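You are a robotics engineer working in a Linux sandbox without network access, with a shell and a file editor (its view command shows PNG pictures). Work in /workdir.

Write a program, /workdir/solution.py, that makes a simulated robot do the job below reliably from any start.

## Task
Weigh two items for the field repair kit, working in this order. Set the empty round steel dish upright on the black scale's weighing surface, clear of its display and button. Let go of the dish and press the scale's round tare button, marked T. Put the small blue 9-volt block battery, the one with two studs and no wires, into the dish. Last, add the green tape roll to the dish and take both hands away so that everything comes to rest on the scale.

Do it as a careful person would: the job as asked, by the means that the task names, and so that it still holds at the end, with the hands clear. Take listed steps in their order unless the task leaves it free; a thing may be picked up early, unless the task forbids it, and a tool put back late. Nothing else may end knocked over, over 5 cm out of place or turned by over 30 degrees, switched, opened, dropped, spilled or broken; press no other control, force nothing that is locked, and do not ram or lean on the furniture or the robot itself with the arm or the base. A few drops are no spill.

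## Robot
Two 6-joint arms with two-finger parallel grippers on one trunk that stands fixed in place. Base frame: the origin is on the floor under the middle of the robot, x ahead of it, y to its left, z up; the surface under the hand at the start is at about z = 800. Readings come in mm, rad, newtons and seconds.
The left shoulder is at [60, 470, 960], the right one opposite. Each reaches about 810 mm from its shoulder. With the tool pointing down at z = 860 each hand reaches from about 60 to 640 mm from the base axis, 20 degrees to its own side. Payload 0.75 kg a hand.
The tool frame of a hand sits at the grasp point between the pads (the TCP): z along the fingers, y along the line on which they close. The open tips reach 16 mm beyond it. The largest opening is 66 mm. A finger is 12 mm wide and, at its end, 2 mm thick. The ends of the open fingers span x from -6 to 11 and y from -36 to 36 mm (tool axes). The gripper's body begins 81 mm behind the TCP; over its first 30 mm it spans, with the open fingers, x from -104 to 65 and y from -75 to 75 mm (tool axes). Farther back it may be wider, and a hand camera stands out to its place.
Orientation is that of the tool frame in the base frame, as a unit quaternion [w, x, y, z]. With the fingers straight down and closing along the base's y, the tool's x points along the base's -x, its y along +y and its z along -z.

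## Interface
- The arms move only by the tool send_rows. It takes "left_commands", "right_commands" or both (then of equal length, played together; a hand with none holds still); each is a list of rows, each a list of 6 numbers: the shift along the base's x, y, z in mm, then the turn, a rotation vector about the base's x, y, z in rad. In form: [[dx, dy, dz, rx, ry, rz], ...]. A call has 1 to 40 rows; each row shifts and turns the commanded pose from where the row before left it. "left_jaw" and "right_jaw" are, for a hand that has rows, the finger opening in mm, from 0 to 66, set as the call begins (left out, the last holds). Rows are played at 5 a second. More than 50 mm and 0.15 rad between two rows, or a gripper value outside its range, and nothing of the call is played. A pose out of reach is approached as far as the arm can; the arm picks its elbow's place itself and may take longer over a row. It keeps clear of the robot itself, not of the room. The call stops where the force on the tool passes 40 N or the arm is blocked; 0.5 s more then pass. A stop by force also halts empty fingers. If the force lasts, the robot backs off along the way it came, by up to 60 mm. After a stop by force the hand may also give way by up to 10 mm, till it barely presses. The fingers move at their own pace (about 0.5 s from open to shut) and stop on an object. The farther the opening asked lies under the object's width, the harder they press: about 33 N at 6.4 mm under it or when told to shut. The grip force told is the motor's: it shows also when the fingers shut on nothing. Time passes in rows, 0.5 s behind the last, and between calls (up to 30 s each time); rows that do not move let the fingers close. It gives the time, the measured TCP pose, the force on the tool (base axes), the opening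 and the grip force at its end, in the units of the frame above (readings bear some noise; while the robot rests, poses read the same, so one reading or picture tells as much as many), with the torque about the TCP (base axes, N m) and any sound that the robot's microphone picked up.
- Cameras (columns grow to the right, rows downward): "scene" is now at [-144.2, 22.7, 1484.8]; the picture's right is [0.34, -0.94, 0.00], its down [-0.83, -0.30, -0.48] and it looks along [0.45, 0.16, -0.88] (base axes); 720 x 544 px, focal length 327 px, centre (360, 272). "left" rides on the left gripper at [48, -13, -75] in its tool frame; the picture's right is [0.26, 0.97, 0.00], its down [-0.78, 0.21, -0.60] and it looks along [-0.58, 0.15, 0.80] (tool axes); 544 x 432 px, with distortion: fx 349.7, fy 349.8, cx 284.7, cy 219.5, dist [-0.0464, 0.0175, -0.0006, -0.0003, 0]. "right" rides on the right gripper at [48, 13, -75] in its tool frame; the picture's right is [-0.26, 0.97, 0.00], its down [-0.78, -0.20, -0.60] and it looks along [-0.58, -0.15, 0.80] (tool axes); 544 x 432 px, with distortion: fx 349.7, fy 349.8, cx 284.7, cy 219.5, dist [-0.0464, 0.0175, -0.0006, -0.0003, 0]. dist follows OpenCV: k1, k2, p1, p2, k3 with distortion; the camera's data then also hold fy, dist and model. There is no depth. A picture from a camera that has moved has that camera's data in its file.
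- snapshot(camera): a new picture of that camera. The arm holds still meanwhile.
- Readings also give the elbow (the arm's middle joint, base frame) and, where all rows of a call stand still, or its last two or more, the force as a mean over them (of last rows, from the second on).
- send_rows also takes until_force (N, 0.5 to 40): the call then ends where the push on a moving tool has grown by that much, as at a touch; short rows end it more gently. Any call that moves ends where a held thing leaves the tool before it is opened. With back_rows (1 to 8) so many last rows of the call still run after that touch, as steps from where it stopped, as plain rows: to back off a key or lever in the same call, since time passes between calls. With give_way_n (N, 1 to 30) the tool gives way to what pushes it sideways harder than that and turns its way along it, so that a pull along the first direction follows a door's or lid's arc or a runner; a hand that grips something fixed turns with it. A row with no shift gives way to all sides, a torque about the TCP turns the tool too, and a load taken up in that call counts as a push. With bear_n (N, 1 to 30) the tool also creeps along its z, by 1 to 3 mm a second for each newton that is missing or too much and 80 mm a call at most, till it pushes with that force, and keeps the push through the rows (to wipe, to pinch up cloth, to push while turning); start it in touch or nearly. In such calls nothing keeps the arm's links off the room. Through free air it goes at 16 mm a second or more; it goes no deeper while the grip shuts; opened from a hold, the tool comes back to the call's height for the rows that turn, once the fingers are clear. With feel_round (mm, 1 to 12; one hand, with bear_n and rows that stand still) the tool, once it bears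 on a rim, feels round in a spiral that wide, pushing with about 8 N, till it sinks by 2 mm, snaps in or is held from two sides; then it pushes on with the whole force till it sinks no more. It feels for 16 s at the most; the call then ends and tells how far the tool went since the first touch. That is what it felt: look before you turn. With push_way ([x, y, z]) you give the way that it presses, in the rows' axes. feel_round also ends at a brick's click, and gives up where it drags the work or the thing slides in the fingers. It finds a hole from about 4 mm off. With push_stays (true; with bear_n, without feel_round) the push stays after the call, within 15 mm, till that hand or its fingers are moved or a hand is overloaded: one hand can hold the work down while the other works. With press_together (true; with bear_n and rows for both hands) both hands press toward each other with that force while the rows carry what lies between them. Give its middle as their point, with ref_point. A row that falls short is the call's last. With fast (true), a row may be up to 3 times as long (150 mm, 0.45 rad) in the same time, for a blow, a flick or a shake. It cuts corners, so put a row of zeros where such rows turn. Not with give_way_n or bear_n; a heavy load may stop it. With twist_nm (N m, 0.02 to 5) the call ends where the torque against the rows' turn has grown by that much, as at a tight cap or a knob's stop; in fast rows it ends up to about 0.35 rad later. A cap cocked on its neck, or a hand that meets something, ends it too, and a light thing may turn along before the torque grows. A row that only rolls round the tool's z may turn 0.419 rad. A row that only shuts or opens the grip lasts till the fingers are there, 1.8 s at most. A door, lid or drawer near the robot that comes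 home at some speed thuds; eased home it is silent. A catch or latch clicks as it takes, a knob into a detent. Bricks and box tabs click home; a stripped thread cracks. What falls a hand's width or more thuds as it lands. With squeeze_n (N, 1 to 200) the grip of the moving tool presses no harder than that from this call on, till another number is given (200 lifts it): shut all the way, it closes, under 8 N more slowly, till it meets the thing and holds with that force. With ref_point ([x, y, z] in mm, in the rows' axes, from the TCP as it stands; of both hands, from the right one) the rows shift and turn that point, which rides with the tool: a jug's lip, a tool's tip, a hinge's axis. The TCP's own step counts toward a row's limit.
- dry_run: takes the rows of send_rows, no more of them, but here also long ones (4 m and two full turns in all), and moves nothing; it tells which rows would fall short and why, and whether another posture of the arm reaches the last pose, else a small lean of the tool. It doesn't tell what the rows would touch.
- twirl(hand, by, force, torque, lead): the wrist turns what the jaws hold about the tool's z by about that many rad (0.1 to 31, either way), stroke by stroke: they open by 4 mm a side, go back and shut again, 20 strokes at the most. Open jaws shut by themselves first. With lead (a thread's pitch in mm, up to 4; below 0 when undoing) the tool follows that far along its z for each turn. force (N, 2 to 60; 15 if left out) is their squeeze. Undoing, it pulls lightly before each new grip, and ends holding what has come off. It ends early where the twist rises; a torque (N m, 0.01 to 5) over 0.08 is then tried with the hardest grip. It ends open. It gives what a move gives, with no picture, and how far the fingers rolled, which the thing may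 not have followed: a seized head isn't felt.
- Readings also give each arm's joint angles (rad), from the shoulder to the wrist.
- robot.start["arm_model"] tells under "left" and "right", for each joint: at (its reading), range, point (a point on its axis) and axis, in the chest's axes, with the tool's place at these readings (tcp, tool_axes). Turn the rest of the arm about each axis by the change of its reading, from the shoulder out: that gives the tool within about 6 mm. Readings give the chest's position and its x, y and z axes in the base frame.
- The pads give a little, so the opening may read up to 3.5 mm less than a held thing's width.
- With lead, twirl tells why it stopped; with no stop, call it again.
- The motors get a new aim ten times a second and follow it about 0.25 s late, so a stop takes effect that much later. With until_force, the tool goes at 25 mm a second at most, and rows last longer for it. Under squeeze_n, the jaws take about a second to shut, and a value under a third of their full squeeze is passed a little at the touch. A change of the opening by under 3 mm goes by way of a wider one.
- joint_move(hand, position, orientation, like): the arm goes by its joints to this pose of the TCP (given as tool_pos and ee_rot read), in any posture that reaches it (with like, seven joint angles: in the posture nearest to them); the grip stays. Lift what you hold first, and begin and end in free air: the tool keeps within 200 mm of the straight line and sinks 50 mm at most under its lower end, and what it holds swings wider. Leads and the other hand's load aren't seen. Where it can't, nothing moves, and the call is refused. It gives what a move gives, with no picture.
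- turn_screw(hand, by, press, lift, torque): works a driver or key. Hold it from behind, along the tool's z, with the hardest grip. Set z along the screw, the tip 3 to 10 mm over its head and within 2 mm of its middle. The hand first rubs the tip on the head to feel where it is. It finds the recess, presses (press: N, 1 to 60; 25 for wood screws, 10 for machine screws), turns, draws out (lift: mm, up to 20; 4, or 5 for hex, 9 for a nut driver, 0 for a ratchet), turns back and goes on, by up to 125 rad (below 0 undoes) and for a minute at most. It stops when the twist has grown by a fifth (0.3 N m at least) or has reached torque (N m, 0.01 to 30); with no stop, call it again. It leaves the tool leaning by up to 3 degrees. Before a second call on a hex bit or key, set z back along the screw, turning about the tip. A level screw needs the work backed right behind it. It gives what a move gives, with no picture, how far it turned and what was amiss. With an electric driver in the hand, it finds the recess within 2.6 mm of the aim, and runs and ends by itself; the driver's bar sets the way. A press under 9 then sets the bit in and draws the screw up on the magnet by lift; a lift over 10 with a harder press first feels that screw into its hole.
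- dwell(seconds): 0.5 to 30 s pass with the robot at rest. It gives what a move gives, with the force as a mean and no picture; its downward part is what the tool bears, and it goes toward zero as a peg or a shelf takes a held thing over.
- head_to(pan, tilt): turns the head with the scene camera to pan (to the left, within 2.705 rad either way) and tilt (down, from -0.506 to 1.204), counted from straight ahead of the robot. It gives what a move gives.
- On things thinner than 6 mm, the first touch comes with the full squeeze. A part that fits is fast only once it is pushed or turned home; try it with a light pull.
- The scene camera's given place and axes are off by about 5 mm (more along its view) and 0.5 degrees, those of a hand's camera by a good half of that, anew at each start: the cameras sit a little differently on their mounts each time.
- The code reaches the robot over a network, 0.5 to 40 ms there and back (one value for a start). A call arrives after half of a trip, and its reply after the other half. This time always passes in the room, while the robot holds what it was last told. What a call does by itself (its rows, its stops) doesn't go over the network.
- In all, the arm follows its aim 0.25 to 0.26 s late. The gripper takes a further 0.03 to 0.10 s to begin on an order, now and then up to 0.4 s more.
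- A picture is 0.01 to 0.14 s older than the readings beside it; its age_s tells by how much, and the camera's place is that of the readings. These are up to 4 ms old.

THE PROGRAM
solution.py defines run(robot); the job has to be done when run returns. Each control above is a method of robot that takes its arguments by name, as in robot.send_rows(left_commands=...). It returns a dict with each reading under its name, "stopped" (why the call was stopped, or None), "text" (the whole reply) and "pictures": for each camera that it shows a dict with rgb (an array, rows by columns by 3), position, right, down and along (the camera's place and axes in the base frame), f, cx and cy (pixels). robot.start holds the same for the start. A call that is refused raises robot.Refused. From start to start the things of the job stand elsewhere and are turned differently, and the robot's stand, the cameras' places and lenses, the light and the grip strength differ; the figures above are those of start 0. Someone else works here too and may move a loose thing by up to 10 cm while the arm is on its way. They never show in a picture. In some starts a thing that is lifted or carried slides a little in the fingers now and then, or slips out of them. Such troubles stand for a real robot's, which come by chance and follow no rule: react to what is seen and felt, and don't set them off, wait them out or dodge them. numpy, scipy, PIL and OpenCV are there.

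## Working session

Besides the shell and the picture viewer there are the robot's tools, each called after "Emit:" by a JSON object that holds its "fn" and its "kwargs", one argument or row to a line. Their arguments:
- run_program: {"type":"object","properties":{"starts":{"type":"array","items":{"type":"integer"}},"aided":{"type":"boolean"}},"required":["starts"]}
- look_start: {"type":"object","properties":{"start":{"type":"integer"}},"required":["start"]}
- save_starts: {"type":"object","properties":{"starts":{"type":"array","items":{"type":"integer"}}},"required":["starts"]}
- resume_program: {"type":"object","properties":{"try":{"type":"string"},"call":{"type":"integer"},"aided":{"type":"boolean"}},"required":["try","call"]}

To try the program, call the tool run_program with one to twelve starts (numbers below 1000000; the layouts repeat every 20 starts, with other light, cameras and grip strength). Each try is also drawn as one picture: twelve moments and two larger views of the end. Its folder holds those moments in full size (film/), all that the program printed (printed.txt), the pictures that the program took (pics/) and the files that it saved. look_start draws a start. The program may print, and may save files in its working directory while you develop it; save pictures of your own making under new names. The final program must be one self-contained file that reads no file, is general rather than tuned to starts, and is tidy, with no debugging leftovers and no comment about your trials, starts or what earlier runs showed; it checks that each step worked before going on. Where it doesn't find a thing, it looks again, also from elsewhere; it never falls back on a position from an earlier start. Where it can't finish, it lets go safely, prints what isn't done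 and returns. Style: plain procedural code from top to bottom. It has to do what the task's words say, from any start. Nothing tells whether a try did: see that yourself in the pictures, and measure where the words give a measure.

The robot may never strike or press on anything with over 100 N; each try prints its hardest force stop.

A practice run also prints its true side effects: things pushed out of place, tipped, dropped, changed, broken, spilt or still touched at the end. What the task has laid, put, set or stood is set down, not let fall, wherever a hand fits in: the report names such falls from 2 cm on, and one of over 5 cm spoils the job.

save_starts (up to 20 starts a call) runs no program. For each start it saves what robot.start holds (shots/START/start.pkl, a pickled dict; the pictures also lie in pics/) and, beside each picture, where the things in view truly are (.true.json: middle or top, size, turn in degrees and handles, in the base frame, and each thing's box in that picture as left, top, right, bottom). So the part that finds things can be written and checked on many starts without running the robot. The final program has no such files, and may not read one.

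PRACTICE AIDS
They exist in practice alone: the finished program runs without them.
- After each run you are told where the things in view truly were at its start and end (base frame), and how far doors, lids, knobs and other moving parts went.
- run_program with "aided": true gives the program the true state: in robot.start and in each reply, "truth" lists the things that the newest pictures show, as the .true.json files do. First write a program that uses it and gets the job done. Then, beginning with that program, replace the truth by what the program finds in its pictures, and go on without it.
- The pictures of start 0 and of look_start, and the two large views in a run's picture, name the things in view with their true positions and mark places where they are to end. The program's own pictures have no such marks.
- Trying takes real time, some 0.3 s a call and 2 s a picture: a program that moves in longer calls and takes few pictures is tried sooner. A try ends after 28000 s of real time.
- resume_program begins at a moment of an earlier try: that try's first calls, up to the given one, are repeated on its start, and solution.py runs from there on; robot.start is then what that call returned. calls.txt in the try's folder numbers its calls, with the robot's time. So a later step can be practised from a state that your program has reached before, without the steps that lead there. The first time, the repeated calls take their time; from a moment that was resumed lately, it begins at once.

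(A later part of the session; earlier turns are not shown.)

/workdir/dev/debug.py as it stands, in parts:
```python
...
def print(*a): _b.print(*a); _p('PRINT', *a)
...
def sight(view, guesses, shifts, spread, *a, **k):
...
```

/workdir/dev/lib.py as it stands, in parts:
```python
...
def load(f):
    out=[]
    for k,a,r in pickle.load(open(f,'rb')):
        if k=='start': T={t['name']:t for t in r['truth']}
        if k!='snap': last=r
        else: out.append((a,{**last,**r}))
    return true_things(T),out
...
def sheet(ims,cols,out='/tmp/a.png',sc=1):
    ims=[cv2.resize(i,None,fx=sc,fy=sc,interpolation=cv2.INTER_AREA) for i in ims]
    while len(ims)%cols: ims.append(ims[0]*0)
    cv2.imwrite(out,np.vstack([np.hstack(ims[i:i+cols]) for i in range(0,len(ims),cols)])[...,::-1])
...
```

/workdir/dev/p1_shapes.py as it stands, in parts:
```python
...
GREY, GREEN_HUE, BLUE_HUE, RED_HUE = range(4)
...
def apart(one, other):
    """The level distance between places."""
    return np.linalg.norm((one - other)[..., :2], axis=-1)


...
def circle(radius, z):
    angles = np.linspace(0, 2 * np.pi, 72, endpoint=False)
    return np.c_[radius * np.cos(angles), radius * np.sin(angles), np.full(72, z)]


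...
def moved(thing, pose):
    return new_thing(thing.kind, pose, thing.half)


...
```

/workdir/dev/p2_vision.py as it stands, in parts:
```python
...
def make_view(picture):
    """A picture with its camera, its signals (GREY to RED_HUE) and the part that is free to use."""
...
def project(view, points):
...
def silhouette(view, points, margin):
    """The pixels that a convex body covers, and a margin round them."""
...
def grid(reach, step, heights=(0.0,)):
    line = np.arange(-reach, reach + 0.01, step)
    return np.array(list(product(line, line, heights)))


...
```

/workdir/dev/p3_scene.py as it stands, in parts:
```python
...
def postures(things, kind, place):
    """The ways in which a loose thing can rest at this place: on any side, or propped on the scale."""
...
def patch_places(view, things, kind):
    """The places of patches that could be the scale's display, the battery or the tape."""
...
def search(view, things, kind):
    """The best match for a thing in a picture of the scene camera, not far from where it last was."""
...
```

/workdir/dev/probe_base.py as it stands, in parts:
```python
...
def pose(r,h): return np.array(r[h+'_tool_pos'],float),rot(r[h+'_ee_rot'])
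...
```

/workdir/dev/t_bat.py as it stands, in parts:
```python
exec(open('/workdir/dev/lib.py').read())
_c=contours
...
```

Emit:
{"fn": "resume_program", "kwargs": {
  "try": "013_start6",
  "call": 226,
  "aided": true
}}

```text
start 6: the program ran to its end; ended at 501 s after 105 calls; force stops 0; side effects: none; picture: runs/018_start6/film.png
truly, at the start (base frame, mm): parts dish middle [428.0, 184.0, 821.0], turned 93.0 degrees; parts scale pan top [448.0, -50.0, 818.0], turned -90.0 degrees; parts scale tare button middle [344.0, -105.0, 819.0], slid to -0.0 (shut 0.0, open 2.0); block battery middle [314.0, 186.0, 824.0], turned -1.0 degrees; insulating tape middle [488.0, 409.0, 809.0], turned -59.0 degrees; parts scale middle [430.0, -50.0, 809.0], turned -90.0 degrees; red battery plug middle [708.0, 41.0, 846.0], turned 162.0 degrees; black pack lead middle [724.0, 97.0, 851.0]; red pack lead middle [725.0, 97.0, 852.0]; purple battery pack middle [719.0, 104.0, 843.0], turned -88.0 degrees; LED strip offcut middle [694.0, 138.0, 804.0]; axle carrier middle [726.0, 107.0, 823.0], turned -89.0 degrees; clear balance plug middle [716.0, 176.0, 848.0], turned -151.0 degrees; sleeved voltage regulator middle [745.0, 105.0, 840.0], turned -90.0 degrees
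truly, at the end (base frame, mm): parts dish middle [446.0, -54.0, 839.0], turned 121.0 degrees; parts scale pan top [448.0, -50.0, 818.0], turned -90.0 degrees; parts scale tare button middle [344.0, -105.0, 819.0], slid to -0.0 (shut 0.0, open 2.0); block battery middle [426.0, -22.0, 856.0], turned -61.0 degrees; insulating tape middle [462.0, -67.0, 841.0], turned 54.0 degrees; bare spare frame middle [635.0, -504.0, 801.0], turned -70.0 degrees; bare spare frame middle [634.0, -630.0, 801.0], turned -20.0 degrees; flux brush middle [630.0, 700.0, 805.0], turned -10.0 degrees
truly, parts that move: parts scale tare button slides from 0 (shut) to 2 (open) mm: -0 at the start, -0 to -0 on the way, -0 at the end
END calls 105 cpu 46
```

```bash
cd /workdir; python3 dev/brief.py 018 | cut -c1-250; grep -A32 LAY_FLAT runs/018*/debug.txt | cut -c1-170 | head -50; cat > /tmp/a.py <<'E'
exec(open('/workdir/dev/lib.py').read())
ims=[]
for run in sorted(glob.glob('/workdir/runs/01[012]*')):
    f=sorted(f for f in glob.glob(run+'/pics/*scene.png') if '/000_' not in f)[0]
    rgb=cv2.imread(f)[...,::-1].copy(); v=make_view({**json.load(open(f[:-3]+'json')),'rgb':rgb})
    things={}
    for k in ('scale','dish'): s=search(v,things,k); things[k]=moved(s,s.pose)
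    o=''
    for place in patch_places(v,things,'battery'):
        seen=sight(v,postures(things,'battery',place),grid(18,2.25),(20,20,1e-3,1e-5,1e-5,.1),1.2,(2,2,2))
        around = silhouette(v, seen.pose[0] + circle(115, -seen.half[2]), 0) & v.free
        red=np.sort((v.signals[RED_HUE]/v.light)[around>0])[-2]
        if seen.score>.3: o+=f" | {seen.pose[0][:2].round().astype(int)} h{seen.half[2]:.0f} s{seen.score:.2f} m{seen.score-apart(seen.pose[0],things['dish'].pose[0])/2000:.2f} r{red:.2f}"
        if seen.pose[0][1]<-200 and seen.score>.3:
            u=project(v,seen.pose[0]).astype(int); ims.append(cv2.resize(cv2.getRectSubPix(rgb,(80,80),tuple(u.tolist())),None,fx=3,fy=3,interpolation=cv2.INTER_CUBIC))
    print(run[-8:],o)
sheet(ims[:12],6)
E
python3 /tmp/a.py
```

```text
018_start6 2 FLAT 2 taL> 2 taR 2 | sc0.98@1 di0.78@2 ba0.87@8 ta0.66@5 F36
LAY_FLAT
VIEW_SCALE left
  #10 t350.4 r n15 d[ -35.4 -518.5  -23.5] got[ -39.7 -513.7  -22.8] p[280.9, -562.6, 1024.4] F[-7.9, 4.6, -2.8] w65.6 g0.0   
  #11 t354.2 l n16 d[  12.  -566.4   -0.5] got[  12.3 -564.1    2.2] p[304.2, -12.9, 1046.4] F[-10.5, 21.5, -9.4] w65.7 g0.1   
LOOK left scale
SEE 4 #12 left scale p[425.6 -52.  801.8] d[-16.6  -6.9  -6.7] r[-0.6  1.4  0.2] half[110.  85.   9.] s0.80 q1.00 v0.69 true [430.0, -50.0, 809.0] tilt 0 err[-4.4 -2.  -7
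   arm shift [10.7  4.9  4. ] twist [ 1.5 -0.1 -0.2] mount [ 53.1 -16.7 -77.9] 1.00
  #13 t356.9 l n7 d[117.5 162.6 -89.5] got[117.1 158.5 -98.3] p[421.3, 145.6, 948.1] F[14.0, -13.0, 2.1] w65.7 g0.0   
LOOK left tape
SEE 5 #14 left tape p[458.3 150.1 832.8] d[-3.1 -0.7  1.9] r[-0.2  0.2  0. ] half[30.9 30.9  9.5] s0.51 q0.66 v1.00 true [448.0, 145.0, 831.0] tilt 90 err[10.3  5.1  1.8]
   arm shift [10.7  4.9  4. ] twist [ 1.5 -0.1 -0.2] mount [ 53.1 -16.7 -77.9] 1.00
  #15 t360.4 l n4 d[0. 0. 0.] got[-0.1  2.  -2.9] p[421.2, 147.6, 945.2] F[15.3, -14.6, 1.9] w0.0 g19.3 {'left_jaw': 0.0}  
  #16 t361.4 l n2 d[  3.6 -28.9 -38.6] got[  2.1 -25.5 -22.9] p[423.3, 122.1, 922.3] F[-6.2, 7.3, 2.2] w0.0 g19.2   
  #17 t362.1 l n1 d[  1.5  -3.4 -15.7] got[  1.3  -2.9 -17.5] p[424.6, 119.2, 904.8] F[-14.8, 14.9, -2.4] w0.0 g19.9   
  #18 t363.4 l n4 d[  0.2  -0.5 -38.2] got[  2.3  -2.9 -34.6] p[426.9, 116.3, 870.2] F[3.0, -1.8, 5.0] w0.0 g18.9   
  #19 t364.1 l n1 d[-2.1  2.4 -3.6] got[-3.3  2.4 -7.1] p[423.6, 118.7, 863.1] F[4.0, -5.2, 4.8] w0.0 g20.3   
  #20 t366.5 l n8 d[40.2 39.1  3.2] got[37.4 38.7  2.3] p[461.0, 157.4, 865.4] F[-6.5, 4.3, 1.9] w0.0 g20.0   
NEXT_STEP
SURVEY
  #21 t367.4 l n2 d[ 0.   0.  45.6] got[-2.2  2.3 23.2] p[458.8, 159.7, 888.6] F[-0.9, -1.0, -8.8] w0.0 g19.7   
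  #22 t368.1 l n1 d[ 2.2 -2.3 22.4] got[ 4.  -2.2 23.2] p[462.8, 157.5, 911.8] F[0.1, 1.1, -8.0] w0.0 g19.7   
  #23 t371.3 l n13 d[-173.5  397.6  114.2] got[-167.4  394.8  131.3] p[295.4, 552.3, 1043.1] F[1.4, -0.4, -9.0] w0.0 g19.4   
  #24 t373.8 l n4 d[0. 0. 0.] got[-0.3  1.   0.3] p[295.1, 553.3, 1043.4] F[-2.4, -1.6, -1.9] w66.2 g0.0 {'left_jaw': 66.0}  
   scene ba[453 -28 844]e[ 27  -6 -12]lyings0.31 sc[442 -45 808]s0.66 di[460 -47 839]e[14  8  0]s0.71 ta[485 181 809]e[15  7  0]s0.73
VIEW_SCALE right
  #27 t382.8 r n15 d[ 20.8 512.3  22.5] got[ 21.3 511.3  23.4] p[304.1, -53.9, 1048.1] F[-9.5, -17.2, -8.5] w65.6 g0.1   
LOOK right scale
SEE 6 #28 right scale p[442.3 -44.8 808.3] d[ 0.1  0.3 -0.2] r[-0.2  0.4 -0.1] half[110.  85.   9.] s0.81 q1.00 v0.69 true [430.0, -50.0, 809.0] tilt 0 err[12.3  5.2 -0.7
   arm shift [13.   6.1  5.7] twist [-2.2  0.  -1.1] mount [ 50.7  12.6 -70.6] 1.00
SEE 7 #28 right dish p[455.7 -49.7 844. ] d[-3.9 -3.   5.5] r[ 0.1  0.3 -0. ] half[75. 75. 21.] s0.83 q0.89 v1.00 true [446.0, -55.0, 839.0] tilt 0 err[9.7 5.3 5. ]
SEE 8 #28 right battery p[440.6 -16.4 853.5] d[-15.1  33.3  -0. ] r[-0.  -0.  -3.5] half[13.1  8.6 22.5] s0.57 q0.87 v1.00 true [426.0, -22.0, 856.0] tilt 0 err[14.6  5.6
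GLYPHS 2
STEP tape t 382.8
_start10  | [ 676 -347] h9 s0.71 m0.43 r1.00 | [359 308] h22 s0.68 m0.58 r0.41
_start11  | [ 671 -347] h9 s0.69 m0.40 r1.00 | [364 296] h22 s0.64 m0.55 r0.14
_start12  | [ 674 -343] h9 s0.72 m0.43 r0.98 | [330 375] h22 s0.66 m0.54 r0.32
0_start5  | [ 653 -388] h9 s0.66 m0.39 r1.00 | [352 348] h22 s0.67 m0.52 r0.72
0_start6  | [ 732 -291] h9 s0.69 m0.41 r0.83 | [330 194] h22 s0.62 m0.56 r0.40
0_start9  | [ 677 -296] h9 s0.66 m0.41 r1.00 | [409 275] h22 s0.57 m0.50 r0.44
1_start0  | [ 670 -335] h9 s0.69 m0.42 r1.00 | [392 395] h13 s0.69 m0.57 r0.58
1_start1  | [ 686 -415] h9 s0.72 m0.43 r1.00 | [360 202] h22 s0.51 m0.43 r0.22
_start13  | [ 664 -448] h9 s0.69 m0.41 r1.00 | [261 293] h22 s0.69 m0.53 r0.35
_start14  | [ 689 -355] h9 s0.77 m0.51 r1.00 | [276 324] h22 s0.60 m0.45 r0.38
_start15  | [ 553 1020] h22 s0.32 m-0.12 r0.50 | [488 983] h13 s0.34 m-0.07 r0.50 | [ 669 -287] h9 s0.69 m0.40 r1.00 | [247 445] h22 s0.71 m0.57 r0.38
_start16  | [ 718 -291] h9 s0.72 m0.43 r1.00 | [318 404] h22 s0.75 m0.63 r0.26
_start17  | [509 971] h9 s0.49 m0.08 r0.45 | [ 680 -292] h9 s0.69 m0.38 r1.00 | [439 312] h13 s0.47 m0.39 r0.66
_start18  | [ 668 -385] h9 s0.70 m0.43 r0.73 | [311 360] h22 s0.69 m0.54 r0.30
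_start19  | [ 703 -341] h9 s0.70 m0.45 r0.97 | [363 162] h22 s0.47 m0.41 r0.56
start120  | [ 670 -342] h9 s0.73 m0.45 r1.00 | [379 383] h22 s0.65 m0.53 r0.50
start127  | [ 661 -349] h9 s0.73 m0.47 r0.99 | [254 174] h22 s0.53 m0.45 r0.40
start133  | [ 677 -443] h9 s0.71 m0.42 r1.00 | [257 300] h22 s0.64 m0.49 r0.28
```

View /tmp/a.png

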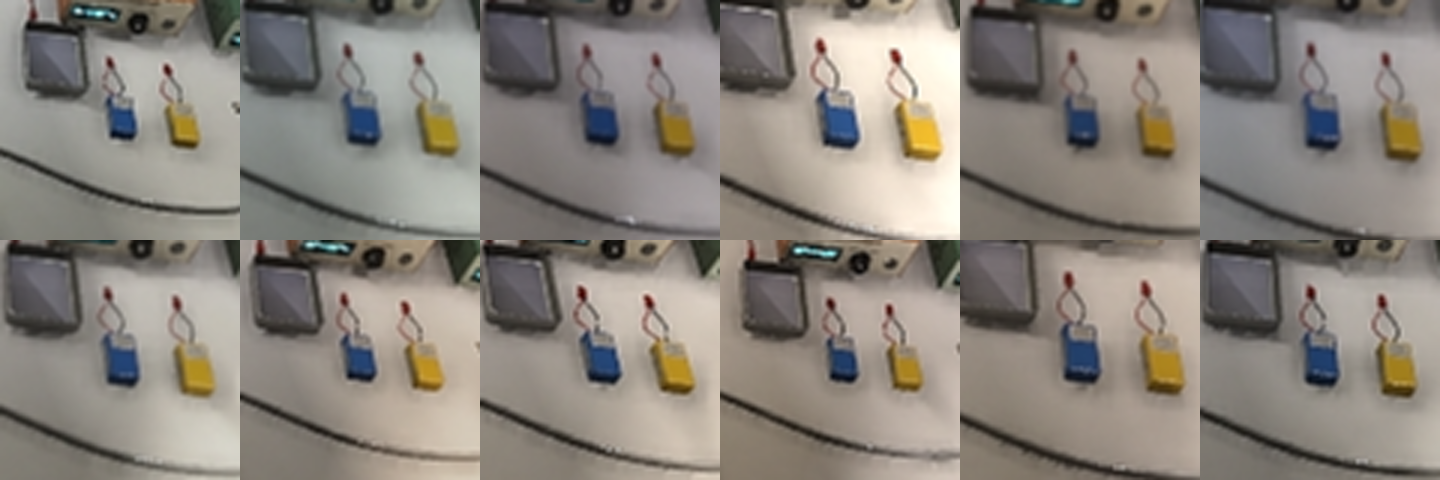

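```bash
cd /workdir; ls; ls dev; wc -l dev/p*.py; cat /tmp/a.py; cat dev/build.sh
```

```text
dev
pics
runs
shots
solution.py
start0
ba.py
brief.py
build.sh
debug.py
drop.py
kin.py
lib.py
mont.py
old
p1_shapes.py
p2_vision.py
p3_scene.py
p4_motion.py
p5_plan.py
p6_look.py
p7_job.py
preset.sh
probe_base.py
short.sh
sub.py
t_bat.py
t_fing.py
t_let.py
t_plan.py
t_scene.py
  150 dev/p1_shapes.py
  212 dev/p2_vision.py
  111 dev/p3_scene.py
  152 dev/p4_motion.py
  159 dev/p5_plan.py
  161 dev/p6_look.py
  217 dev/p7_job.py
   30 dev/probe_base.py
 1192 total
exec(open('/workdir/dev/lib.py').read())
ims=[]
for run in sorted(glob.glob('/workdir/runs/01[012]*')):
    f=sorted(f for f in glob.glob(run+'/pics/*scene.png') if '/000_' not in f)[0]
    rgb=cv2.imread(f)[...,::-1].copy(); v=make_view({**json.load(open(f[:-3]+'json')),'rgb':rgb})
    things={}
    for k in ('scale','dish'): s=search(v,things,k); things[k]=moved(s,s.pose)
    o=''
    for place in patch_places(v,things,'battery'):
        seen=sight(v,postures(things,'battery',place),grid(18,2.25),(20,20,1e-3,1e-5,1e-5,.1),1.2,(2,2,2))
        around = silhouette(v, seen.pose[0] + circle(115, -seen.half[2]), 0) & v.free
        red=np.sort((v.signals[RED_HUE]/v.light)[around>0])[-2]
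        if seen.score>.3: o+=f" | {seen.pose[0][:2].round().astype(int)} h{seen.half[2]:.0f} s{seen.score:.2f} m{seen.score-apart(seen.pose[0],things['dish'].pose[0])/2000:.2f} r{red:.2f}"
        if seen.pose[0][1]<-200 and seen.score>.3:
            u=project(v,seen.pose[0]).astype(int); ims.append(cv2.resize(cv2.getRectSubPix(rgb,(80,80),tuple(u.tolist())),None,fx=3,fy=3,interpolation=cv2.INTER_CUBIC))
    print(run[-8:],o)
sheet(ims[:12],6)
#!/bin/sh
cd /workdir
cat dev/p[0-9]_*.py > solution.py
[ "$1" = debug ] && cat dev/debug.py >> solution.py
python3 -m pyflakes solution.py 2>/dev/null; python3 -c "import solution" && wc -l solution.py
```

```bash
cd /workdir; cat dev/p1_*.py dev/p2_*.py
```

```text
"""Weigh a block battery and a tape roll in a steel dish on a tared scale.

The scene camera finds the things, and the hand cameras measure them from close by, by fitting
their known outlines. Each such look also tells how far that hand is from where its motors say.
Lengths are in mm and angles in rad. A pose is a pair (position, rotation matrix).
"""
from itertools import islice, product
from types import SimpleNamespace

import cv2
import numpy as np
from scipy.ndimage import map_coordinates
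from scipy.spatial.transform import Rotation

BENCH = 800.0
UP = np.array([0.0, 0.0, 1.0])
HANDS = ("left", "right")
SHOULDER = {"left": np.array([60.0, 470.0, 960.0]), "right": np.array([60.0, -470.0, 960.0])}
DOWN = np.diag([-1.0, 1.0, -1.0])
WRIST, REACH = 200.0, 580.0
TIP, OPEN, SHUT = 17.6, 66.0, 1.2
STILL = [[0.0] * 6]
TRAVEL, CLEARANCE = 915.0, 22.0
PARKING = np.array([[300.0, 560.0, 1030.0], [430.0, 330.0, 1080.0]])

# Half sizes, and places in a thing's own frame, which sits at its middle.
HALF = {"scale": (110.0, 85.0, 9.0), "dish": (75.0, 75.0, 21.0),
        "battery": (13.1, 8.6, 22.5), "tape": (30.9, 30.9, 9.5)}
PAN, BUTTON = np.array([18.0, 0.0, 9.0]), np.array([-86.0, -55.0, 12.0])
DISPLAY, DISPLAY_HALF = np.array([-86.0, 0.0, 9.5]), (12.5, 31.0)
DISH_FOOT, DISH_FLOOR = 66.0, 13.5
DISH_WALL = (66.0, 72.5), (-7.5, 21.0)
DISH_PINCH, DISH_FLARE = np.array([0.0, -66.2, 0.0]), 0.31
TAPE_HOLE, TAPE_CORE = 17.0, 20.6
SEATS = {"battery": (38,), "tape": (14, 23)}

# Where a thing shows best in the left tool's frame, and how far a fit may shift and turn it.
LOOKOUT = {"scale": (-120, 30, 245), "dish": (-65, 20, 180), "battery": (-25, 15, 130), "tape": (-25, 15, 130)}
SPREAD = {"scale": (20, 20, 8, 0.04, 0.04, 0.1), "dish": (20, 20, 3, 0.015, 0.015, 1e-5),
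          "battery": (20, 20, 0.01, 1e-5, 1e-5, 0.1), "tape": (20, 20, 2, 0.004, 0.004, 1e-5)}
SLIDING = (20, 20, 0.01, 1e-5, 1e-5, 1e-5)
CLOSE_SPREAD = {**SPREAD, "scale": (20, 20, 3, 0.01, 0.01, 0.015), "dish": SLIDING}
HEAD_AIMS = ((0.2, 0.95), (0.65, 0.9), (-0.3, 0.9))
GREY, GREEN_HUE, BLUE_HUE, RED_HUE = range(4)

STEPS = {"dish": "set the dish on the scale", "tare": "tare the scale",
         "battery": "put the battery into the dish", "tape": "add the tape roll"}


class Trouble(Exception):
    """A step did not go as it should."""


# ---------------------------------------------------------------- geometry

def turn(vector):
    return Rotation.from_rotvec(vector).as_matrix()


def turn_of(matrix):
    return Rotation.from_matrix(matrix).as_rotvec()


def unit(vector):
    return vector / (np.linalg.norm(vector, axis=-1, keepdims=True) + 1e-12)


def apart(one, other):
    """The level distance between places."""
    return np.linalg.norm((one - other)[..., :2], axis=-1)


def yawed(angle):
    return turn(np.multiply.outer(angle, UP))


def wrap(angle):
    return (angle + np.pi) % (2 * np.pi) - np.pi


def azimuth(vector):
    return np.arctan2(vector[..., 1], vector[..., 0])


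def chain(outer, inner):
    return outer[0] + outer[1] @ inner[0], outer[1] @ inner[1]


def inverse(pose):
    return -pose[1].T @ pose[0], pose[1].T


def apply(pose, points):
    return points @ pose[1].T + pose[0]


def raised(pose, height):
    return pose[0] + height * UP, pose[1]


def circle(radius, z):
    angles = np.linspace(0, 2 * np.pi, 72, endpoint=False)
    return np.c_[radius * np.cos(angles), radius * np.sin(angles), np.full(72, z)]


def rectangle(half, corner, z):
    points = circle(corner, z)
    points[:, :2] += np.where(points[:, :2] >= 0, 1, -1) * (np.array(half[:2]) - corner)
    return points


def new_thing(kind, pose, half=None):
    return SimpleNamespace(kind=kind, pose=pose, half=np.array(HALF[kind] if half is None else half))


def moved(thing, pose):
    return new_thing(thing.kind, pose, thing.half)


def top_of(thing):
    return thing.pose[0][2] + np.abs(thing.pose[1][2]) @ thing.half


def on_edge(thing):
    return thing.pose[1][2, 2] < 0.5


def faces(thing):
    """The edges of a thing's top and bottom faces, in its own frame."""
    half = thing.half
    if thing.kind == "dish":
        return circle(half[0], half[2] - 1), circle(DISH_FOOT, 2 - half[2])
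    if thing.kind == "tape":
        return circle(half[0], half[2]), circle(half[0], -half[2])
    corner = 20.0 if thing.kind == "scale" else 2.5
    return rectangle(half, corner, half[2]), rectangle(half, corner, -half[2])


def body(thing):
    return apply(thing.pose, np.vstack(faces(thing)))


def finger(side, opening, back=(0, 8, 16, 26, 36, 48, 70)):
    """Points on a finger in the tool frame: its four edges, at these distances back from the tip."""
    back = np.array(back, float)
    spans = (-2.15 - 0.36 * back, 7.5 + 0.2 * back + 0.4 * np.maximum(back - 36, 0))
    depths = (0.1 * back, 2.7 + 0.433 * np.minimum(back, 52))
    return np.array([np.c_[x, side * (opening / 2 + y), TIP - back] for x, y in product(spans, depths)])


# ---------------------------------------------------------------- pictures

def make_view(picture):
    """A picture with its camera, its signals (GREY to RED_HUE) and the part that is free to use."""
    rgb = cv2.GaussianBlur(picture["rgb"].astype(np.float32), (0, 0), 0.6)
    pale = rgb[rgb.sum(2) >= np.median(rgb.sum(2))]
    tint = np.median((pale + 1) / (pale.mean(1, keepdims=True) + 1), axis=0)
    red, green, blue = np.moveaxis(rgb / tint, 2, 0)
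    grey = (red + green + blue) / 3
    light = cv2.GaussianBlur(grey, (0, 0), 6) + 12
    hues = np.array([(green - np.maximum(red, blue)) / (green + 10),
                     np.minimum(blue - red, 4 * (green - red)) / (blue + 10) * 0.6,
                     (red - np.maximum(green, blue)) / (red + 20)]).clip(0, 0.25) * 4
    axes = np.array([picture["right"], picture["down"], picture["along"]], float).T
    return SimpleNamespace(
        pose=(np.array(picture["position"], float), turn(turn_of(axes))),
        focal=np.array([picture["f"], picture.get("fy", picture["f"])]),
        centre=np.array([picture["cx"], picture["cy"]]),
        bend=np.array(picture.get("dist", np.zeros(5)), float),
        signals=np.array([grey, *(hues * light)]),
        light=light,
        free=np.pad(np.ones(np.subtract(grey.shape, 8), np.uint8), 4))


def project(view, points):
    local = apply(inverse(view.pose), points)
    x, y = np.moveaxis(local[..., :2] / np.maximum(local[..., 2:], 1.0), -1, 0)
    k1, k2, p1, p2 = view.bend[:4]
    r2 = np.minimum(x * x + y * y, 2.0)
    gain = 1 + k1 * r2 + k2 * r2 * r2
    bent = np.stack([x * gain + 2 * p1 * x * y + p2 * (r2 + 2 * x * x),
                     y * gain + 2 * p2 * x * y + p1 * (r2 + 2 * y * y)], -1)
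    return view.centre + view.focal * bent


def sample(image, pixels):
    return map_coordinates(image, [pixels[..., 1], pixels[..., 0]], order=1, mode="nearest")


def silhouette(view, points, margin):
    """The pixels that a convex body covers, and a margin round them."""
    ahead = points[apply(inverse(view.pose), points)[:, 2] > 3]
    mask = np.zeros_like(view.free)
    if len(ahead) > 2:
        hull = cv2.convexHull(np.clip(project(view, ahead), -4000, 4000).astype(np.int32))
        cv2.fillConvexPoly(mask, hull, 1)
        cv2.polylines(mask, [hull], True, 1, 2 * margin + 1)
    return mask


def hidden(view, bodies):
    """The view without the parts that these convex bodies cover."""
    free = view.free.copy()
    for points in bodies:
        free[silhouette(view, points, 8) > 0] = 0
    return SimpleNamespace(**{**vars(view), "free": free})


def contours(thing, eye):
    """Convex point sets whose outlines show: (points, signal, sign of its fall outward or 0, count)."""
    top, bottom = faces(thing)
    whole = np.vstack([top, bottom])
    near = np.linalg.norm(eye) < 450
    if thing.kind == "scale":
        plate = np.vstack([top, top - 4 * UP])
        return [(plate, GREY, -1, 110), (rectangle(DISPLAY_HALF, 0.5, 0) + DISPLAY, GREY, 1, 50)]
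    if thing.kind == "dish":
        return [(top, GREY, 0, 140)] if near else [(top, GREY, 0, 50), (whole, GREY, 0, 30)]
    if thing.kind == "tape":
        return [(whole, GREEN_HUE, 1, 60), (circle(TAPE_CORE, np.copysign(thing.half[2], eye[2])), GREEN_HUE, -1, 50)]
    return [(whole, BLUE_HUE, 1, 80 if near else 40)]


def trace(view, thing):
    """Points along a thing's outlines as a view shows them, with their outward normals in the picture."""
    eye = apply(inverse(thing.pose), view.pose[0])
    ahead = unit(-eye)
    across = unit(np.cross(ahead, [0.6, 0.8, 0.01]))
    frame = np.array([across, np.cross(ahead, across), ahead])
    parts = []
    for points, signal, sign, count in contours(thing, eye):
        rays = (points - eye) @ frame.T
        flat = 1000 * rays[:, :2] / np.maximum(rays[:, 2:], 1.0)
        loop = cv2.convexHull(flat.astype(np.float32), returnPoints=False)[:, 0]
        loop = np.r_[loop, loop[0]]
        length = np.r_[0, np.cumsum(np.linalg.norm(np.diff(flat[loop], axis=0), axis=1))]
        stops = (np.arange(count) + np.array([[0.3], [0.5]])) * length[-1] / count
        here, further = np.stack([np.interp(stops, length, axis) for axis in points[loop].T], -1)
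        parts.append((here, further, np.full(len(here), signal), np.full(len(here), sign)))
    here, further, signal, sign = (np.concatenate(part) for part in zip(*parts))
    here, further = apply(thing.pose, here), apply(thing.pose, further)
    tangent = unit(project(view, further) - project(view, here))
    return SimpleNamespace(points=here, normals=tangent[:, ::-1] * [1, -1], signal=signal, sign=sign)


def slopes(view, blur):
    """The gradients of a view's signals, relative to the light there."""
    soft = np.array([cv2.GaussianBlur(signal, (0, 0), blur) for signal in view.signals])
    return np.stack(np.gradient(soft, axis=(2, 1)), -1) * (2.5 * blur / view.light[..., None])


def match(view, gradients, outline, shifts):
    """How well the picture shows an outline at each of these shifts, 1 at best."""
    scores = []
    for block in np.array_split(shifts, len(shifts) // 2000 + 1):
        pixels = np.rint(project(view, outline.points + block[:, None])).astype(int)
        u, v = np.moveaxis(np.clip(pixels, 0, np.subtract(view.free.shape[::-1], 1)), -1, 0)
        slope = gradients[outline.signal, v, u]
        fall = -(slope[..., 0] * outline.normals[:, 0] + slope[..., 1] * outline.normals[:, 1])
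        power = slope[..., 0] ** 2 + slope[..., 1] ** 2
        either = (2 * fall ** 2 - power) / (power + 0.08 ** 2)
        worth = np.where(outline.sign == 0, either, outline.sign * fall ** 3 / (power + 0.2 ** 2) ** 1.5)
        free = view.free[v, u]
        scores.append((worth * free).sum(1) / (0.8 * free.sum(1) + 0.2 * len(outline.sign)))
    return np.concatenate(scores)


def find_edges(view, outline, window):
    """For each outline point, the nearest clear edge along its normal and the trust it deserves."""
    pixels = project(view, outline.points)
    steps = np.arange(-window - 1, window + 1.01, 0.25)
    lines = pixels[:, None] + steps[:, None] * outline.normals[:, None]
    values = np.zeros(lines.shape[:2])
    for signal in np.unique(outline.signal):
        values[outline.signal == signal] = sample(view.signals[signal], lines[outline.signal == signal])
    fall = (values[:, :-8] - values[:, 8:]) / sample(view.light, pixels)[:, None]
    strength = np.where(outline.sign[:, None] == 0, np.abs(fall), fall * outline.sign[:, None])
    best = np.argmax(strength * np.exp(-0.3 * (steps[4:-4] / window) ** 2), axis=1)
    rows = np.arange(len(best))
    trust = np.clip((strength[rows, best] - 0.03) / np.where(outline.sign == 0, 0.07, 0.15), 0, 1)
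    trust *= (best > 0) & (best < strength.shape[1] - 1)
    shown = sample(view.free, pixels) > 0.5
    return lines[rows, best + 4], trust * shown, shown


def shifted(pose, change):
    return pose[0] + change[:3], turn(change[3:]) @ pose[1]


def fit(view, trace_at, pose, spread, start, windows):
    """Draw an outline onto the picture's edges. Its pose may change by about `spread`."""
    change, spread = np.r_[start, 0.0, 0.0, 0.0], np.array(spread, float)
    for window in windows:
        outline = trace_at(shifted(pose, change))
        edges, trust, shown = find_edges(view, outline, window)
        local = apply(inverse(shifted(pose, change)), outline.points)

        def misses(trial):
            pixels = project(view, apply(shifted(pose, trial), local))
            return ((pixels - edges) * outline.normals).sum(1)

        for _ in range(3):
            miss = misses(change)
            slope = np.array([misses(change + step) - miss for step in 1e-4 * np.eye(6)]).T * 1e4
            weight = trust / (1 + (miss / (0.3 * window)) ** 2)
            stiffness = slope.T @ (slope * weight[:, None]) + np.diag(spread ** -2.0)
            change -= np.linalg.solve(stiffness, slope.T @ (weight * miss) + change / spread ** 2)
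    quality = (trust * (np.abs(misses(change)) < 0.65 * windows[-1])).sum() / max(shown.sum(), 1)
    return SimpleNamespace(pose=shifted(pose, change), shown=shown.mean(), quality=quality)


def grid(reach, step, heights=(0.0,)):
    line = np.arange(-reach, reach + 0.01, step)
    return np.array(list(product(line, line, heights)))


def sight(view, guesses, shifts, spread, blur=2.5, windows=(6, 4, 3, 2, 2)):
    """The guess that the picture shows best at one of these shifts, fitted to the picture."""
    gradients = slopes(view, blur)
    scores = np.array([match(view, gradients, trace(view, guess), shifts) for guess in guesses])
    which, where = np.unravel_index(scores.argmax(), scores.shape)
    guess = guesses[which]
    result = fit(view, lambda pose: trace(view, moved(guess, pose)), guess.pose, spread, shifts[where], windows)
    seen = moved(guess, result.pose)
    seen.guess, seen.score, seen.shown, seen.quality = guess, scores.max(), result.shown, result.quality
    return seen


def trace_fingers(view, tool, opening):
    """The outlines of the two fingertips, as their own hand's camera sees them."""
    points, normals = [], []
    for side in (-1, 1):
        edges = finger(side, opening, np.linspace(0, 30, 16))
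        middle = project(view, apply(tool, edges[:, 8].mean(0)))
        for line in (edges[0, 1:], edges[3, 1:], np.linspace(edges[0, 0], edges[2, 0], 12)[2:-2]):
            pixels = project(view, apply(tool, line))
            normal = unit(pixels[-1] - pixels[0])[::-1] * [1, -1]
            normals += [normal * np.sign(normal @ (pixels[0] - middle))] * len(line)
            points += list(apply(tool, line))
    return SimpleNamespace(points=np.array(points), normals=np.array(normals),
                           signal=np.full(len(points), GREY), sign=np.full(len(points), -1))


def has_wires(view, thing):
    """Whether a red lead ends near a thing, as it does at the battery packs."""
    around = silhouette(view, thing.pose[0] + circle(115, -thing.half[2]), 0) & view.free
    return (view.signals[RED_HUE] > 0.85 * view.light)[around > 0].sum() >= 2


def digit_count(view, scale):
    """How many digits the scale's display shows, told from the width of its text."""
    depth, width = np.subtract(DISPLAY_HALF, 2)
    x, y = np.meshgrid(np.arange(-depth, depth, 0.25), np.arange(-width, width, 0.25), indexing="ij")
    pixels = project(view, apply(scale.pose, DISPLAY + np.stack([x, y, 0 * x], -1)))
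    grey = sample(view.signals[GREY], pixels) + 1
    ink = 1 - grey / cv2.morphologyEx(grey, cv2.MORPH_CLOSE, np.ones((29, 29), np.uint8))
    columns = y[0, (ink > 0.55 * np.percentile(ink, 98)).sum(0) > 8]
    if sample(view.free, pixels).mean() < 0.9 or len(columns) < 20:
        raise Trouble("the display cannot be read")
    return round((np.ptp(columns) - 18.5) / 11)
```

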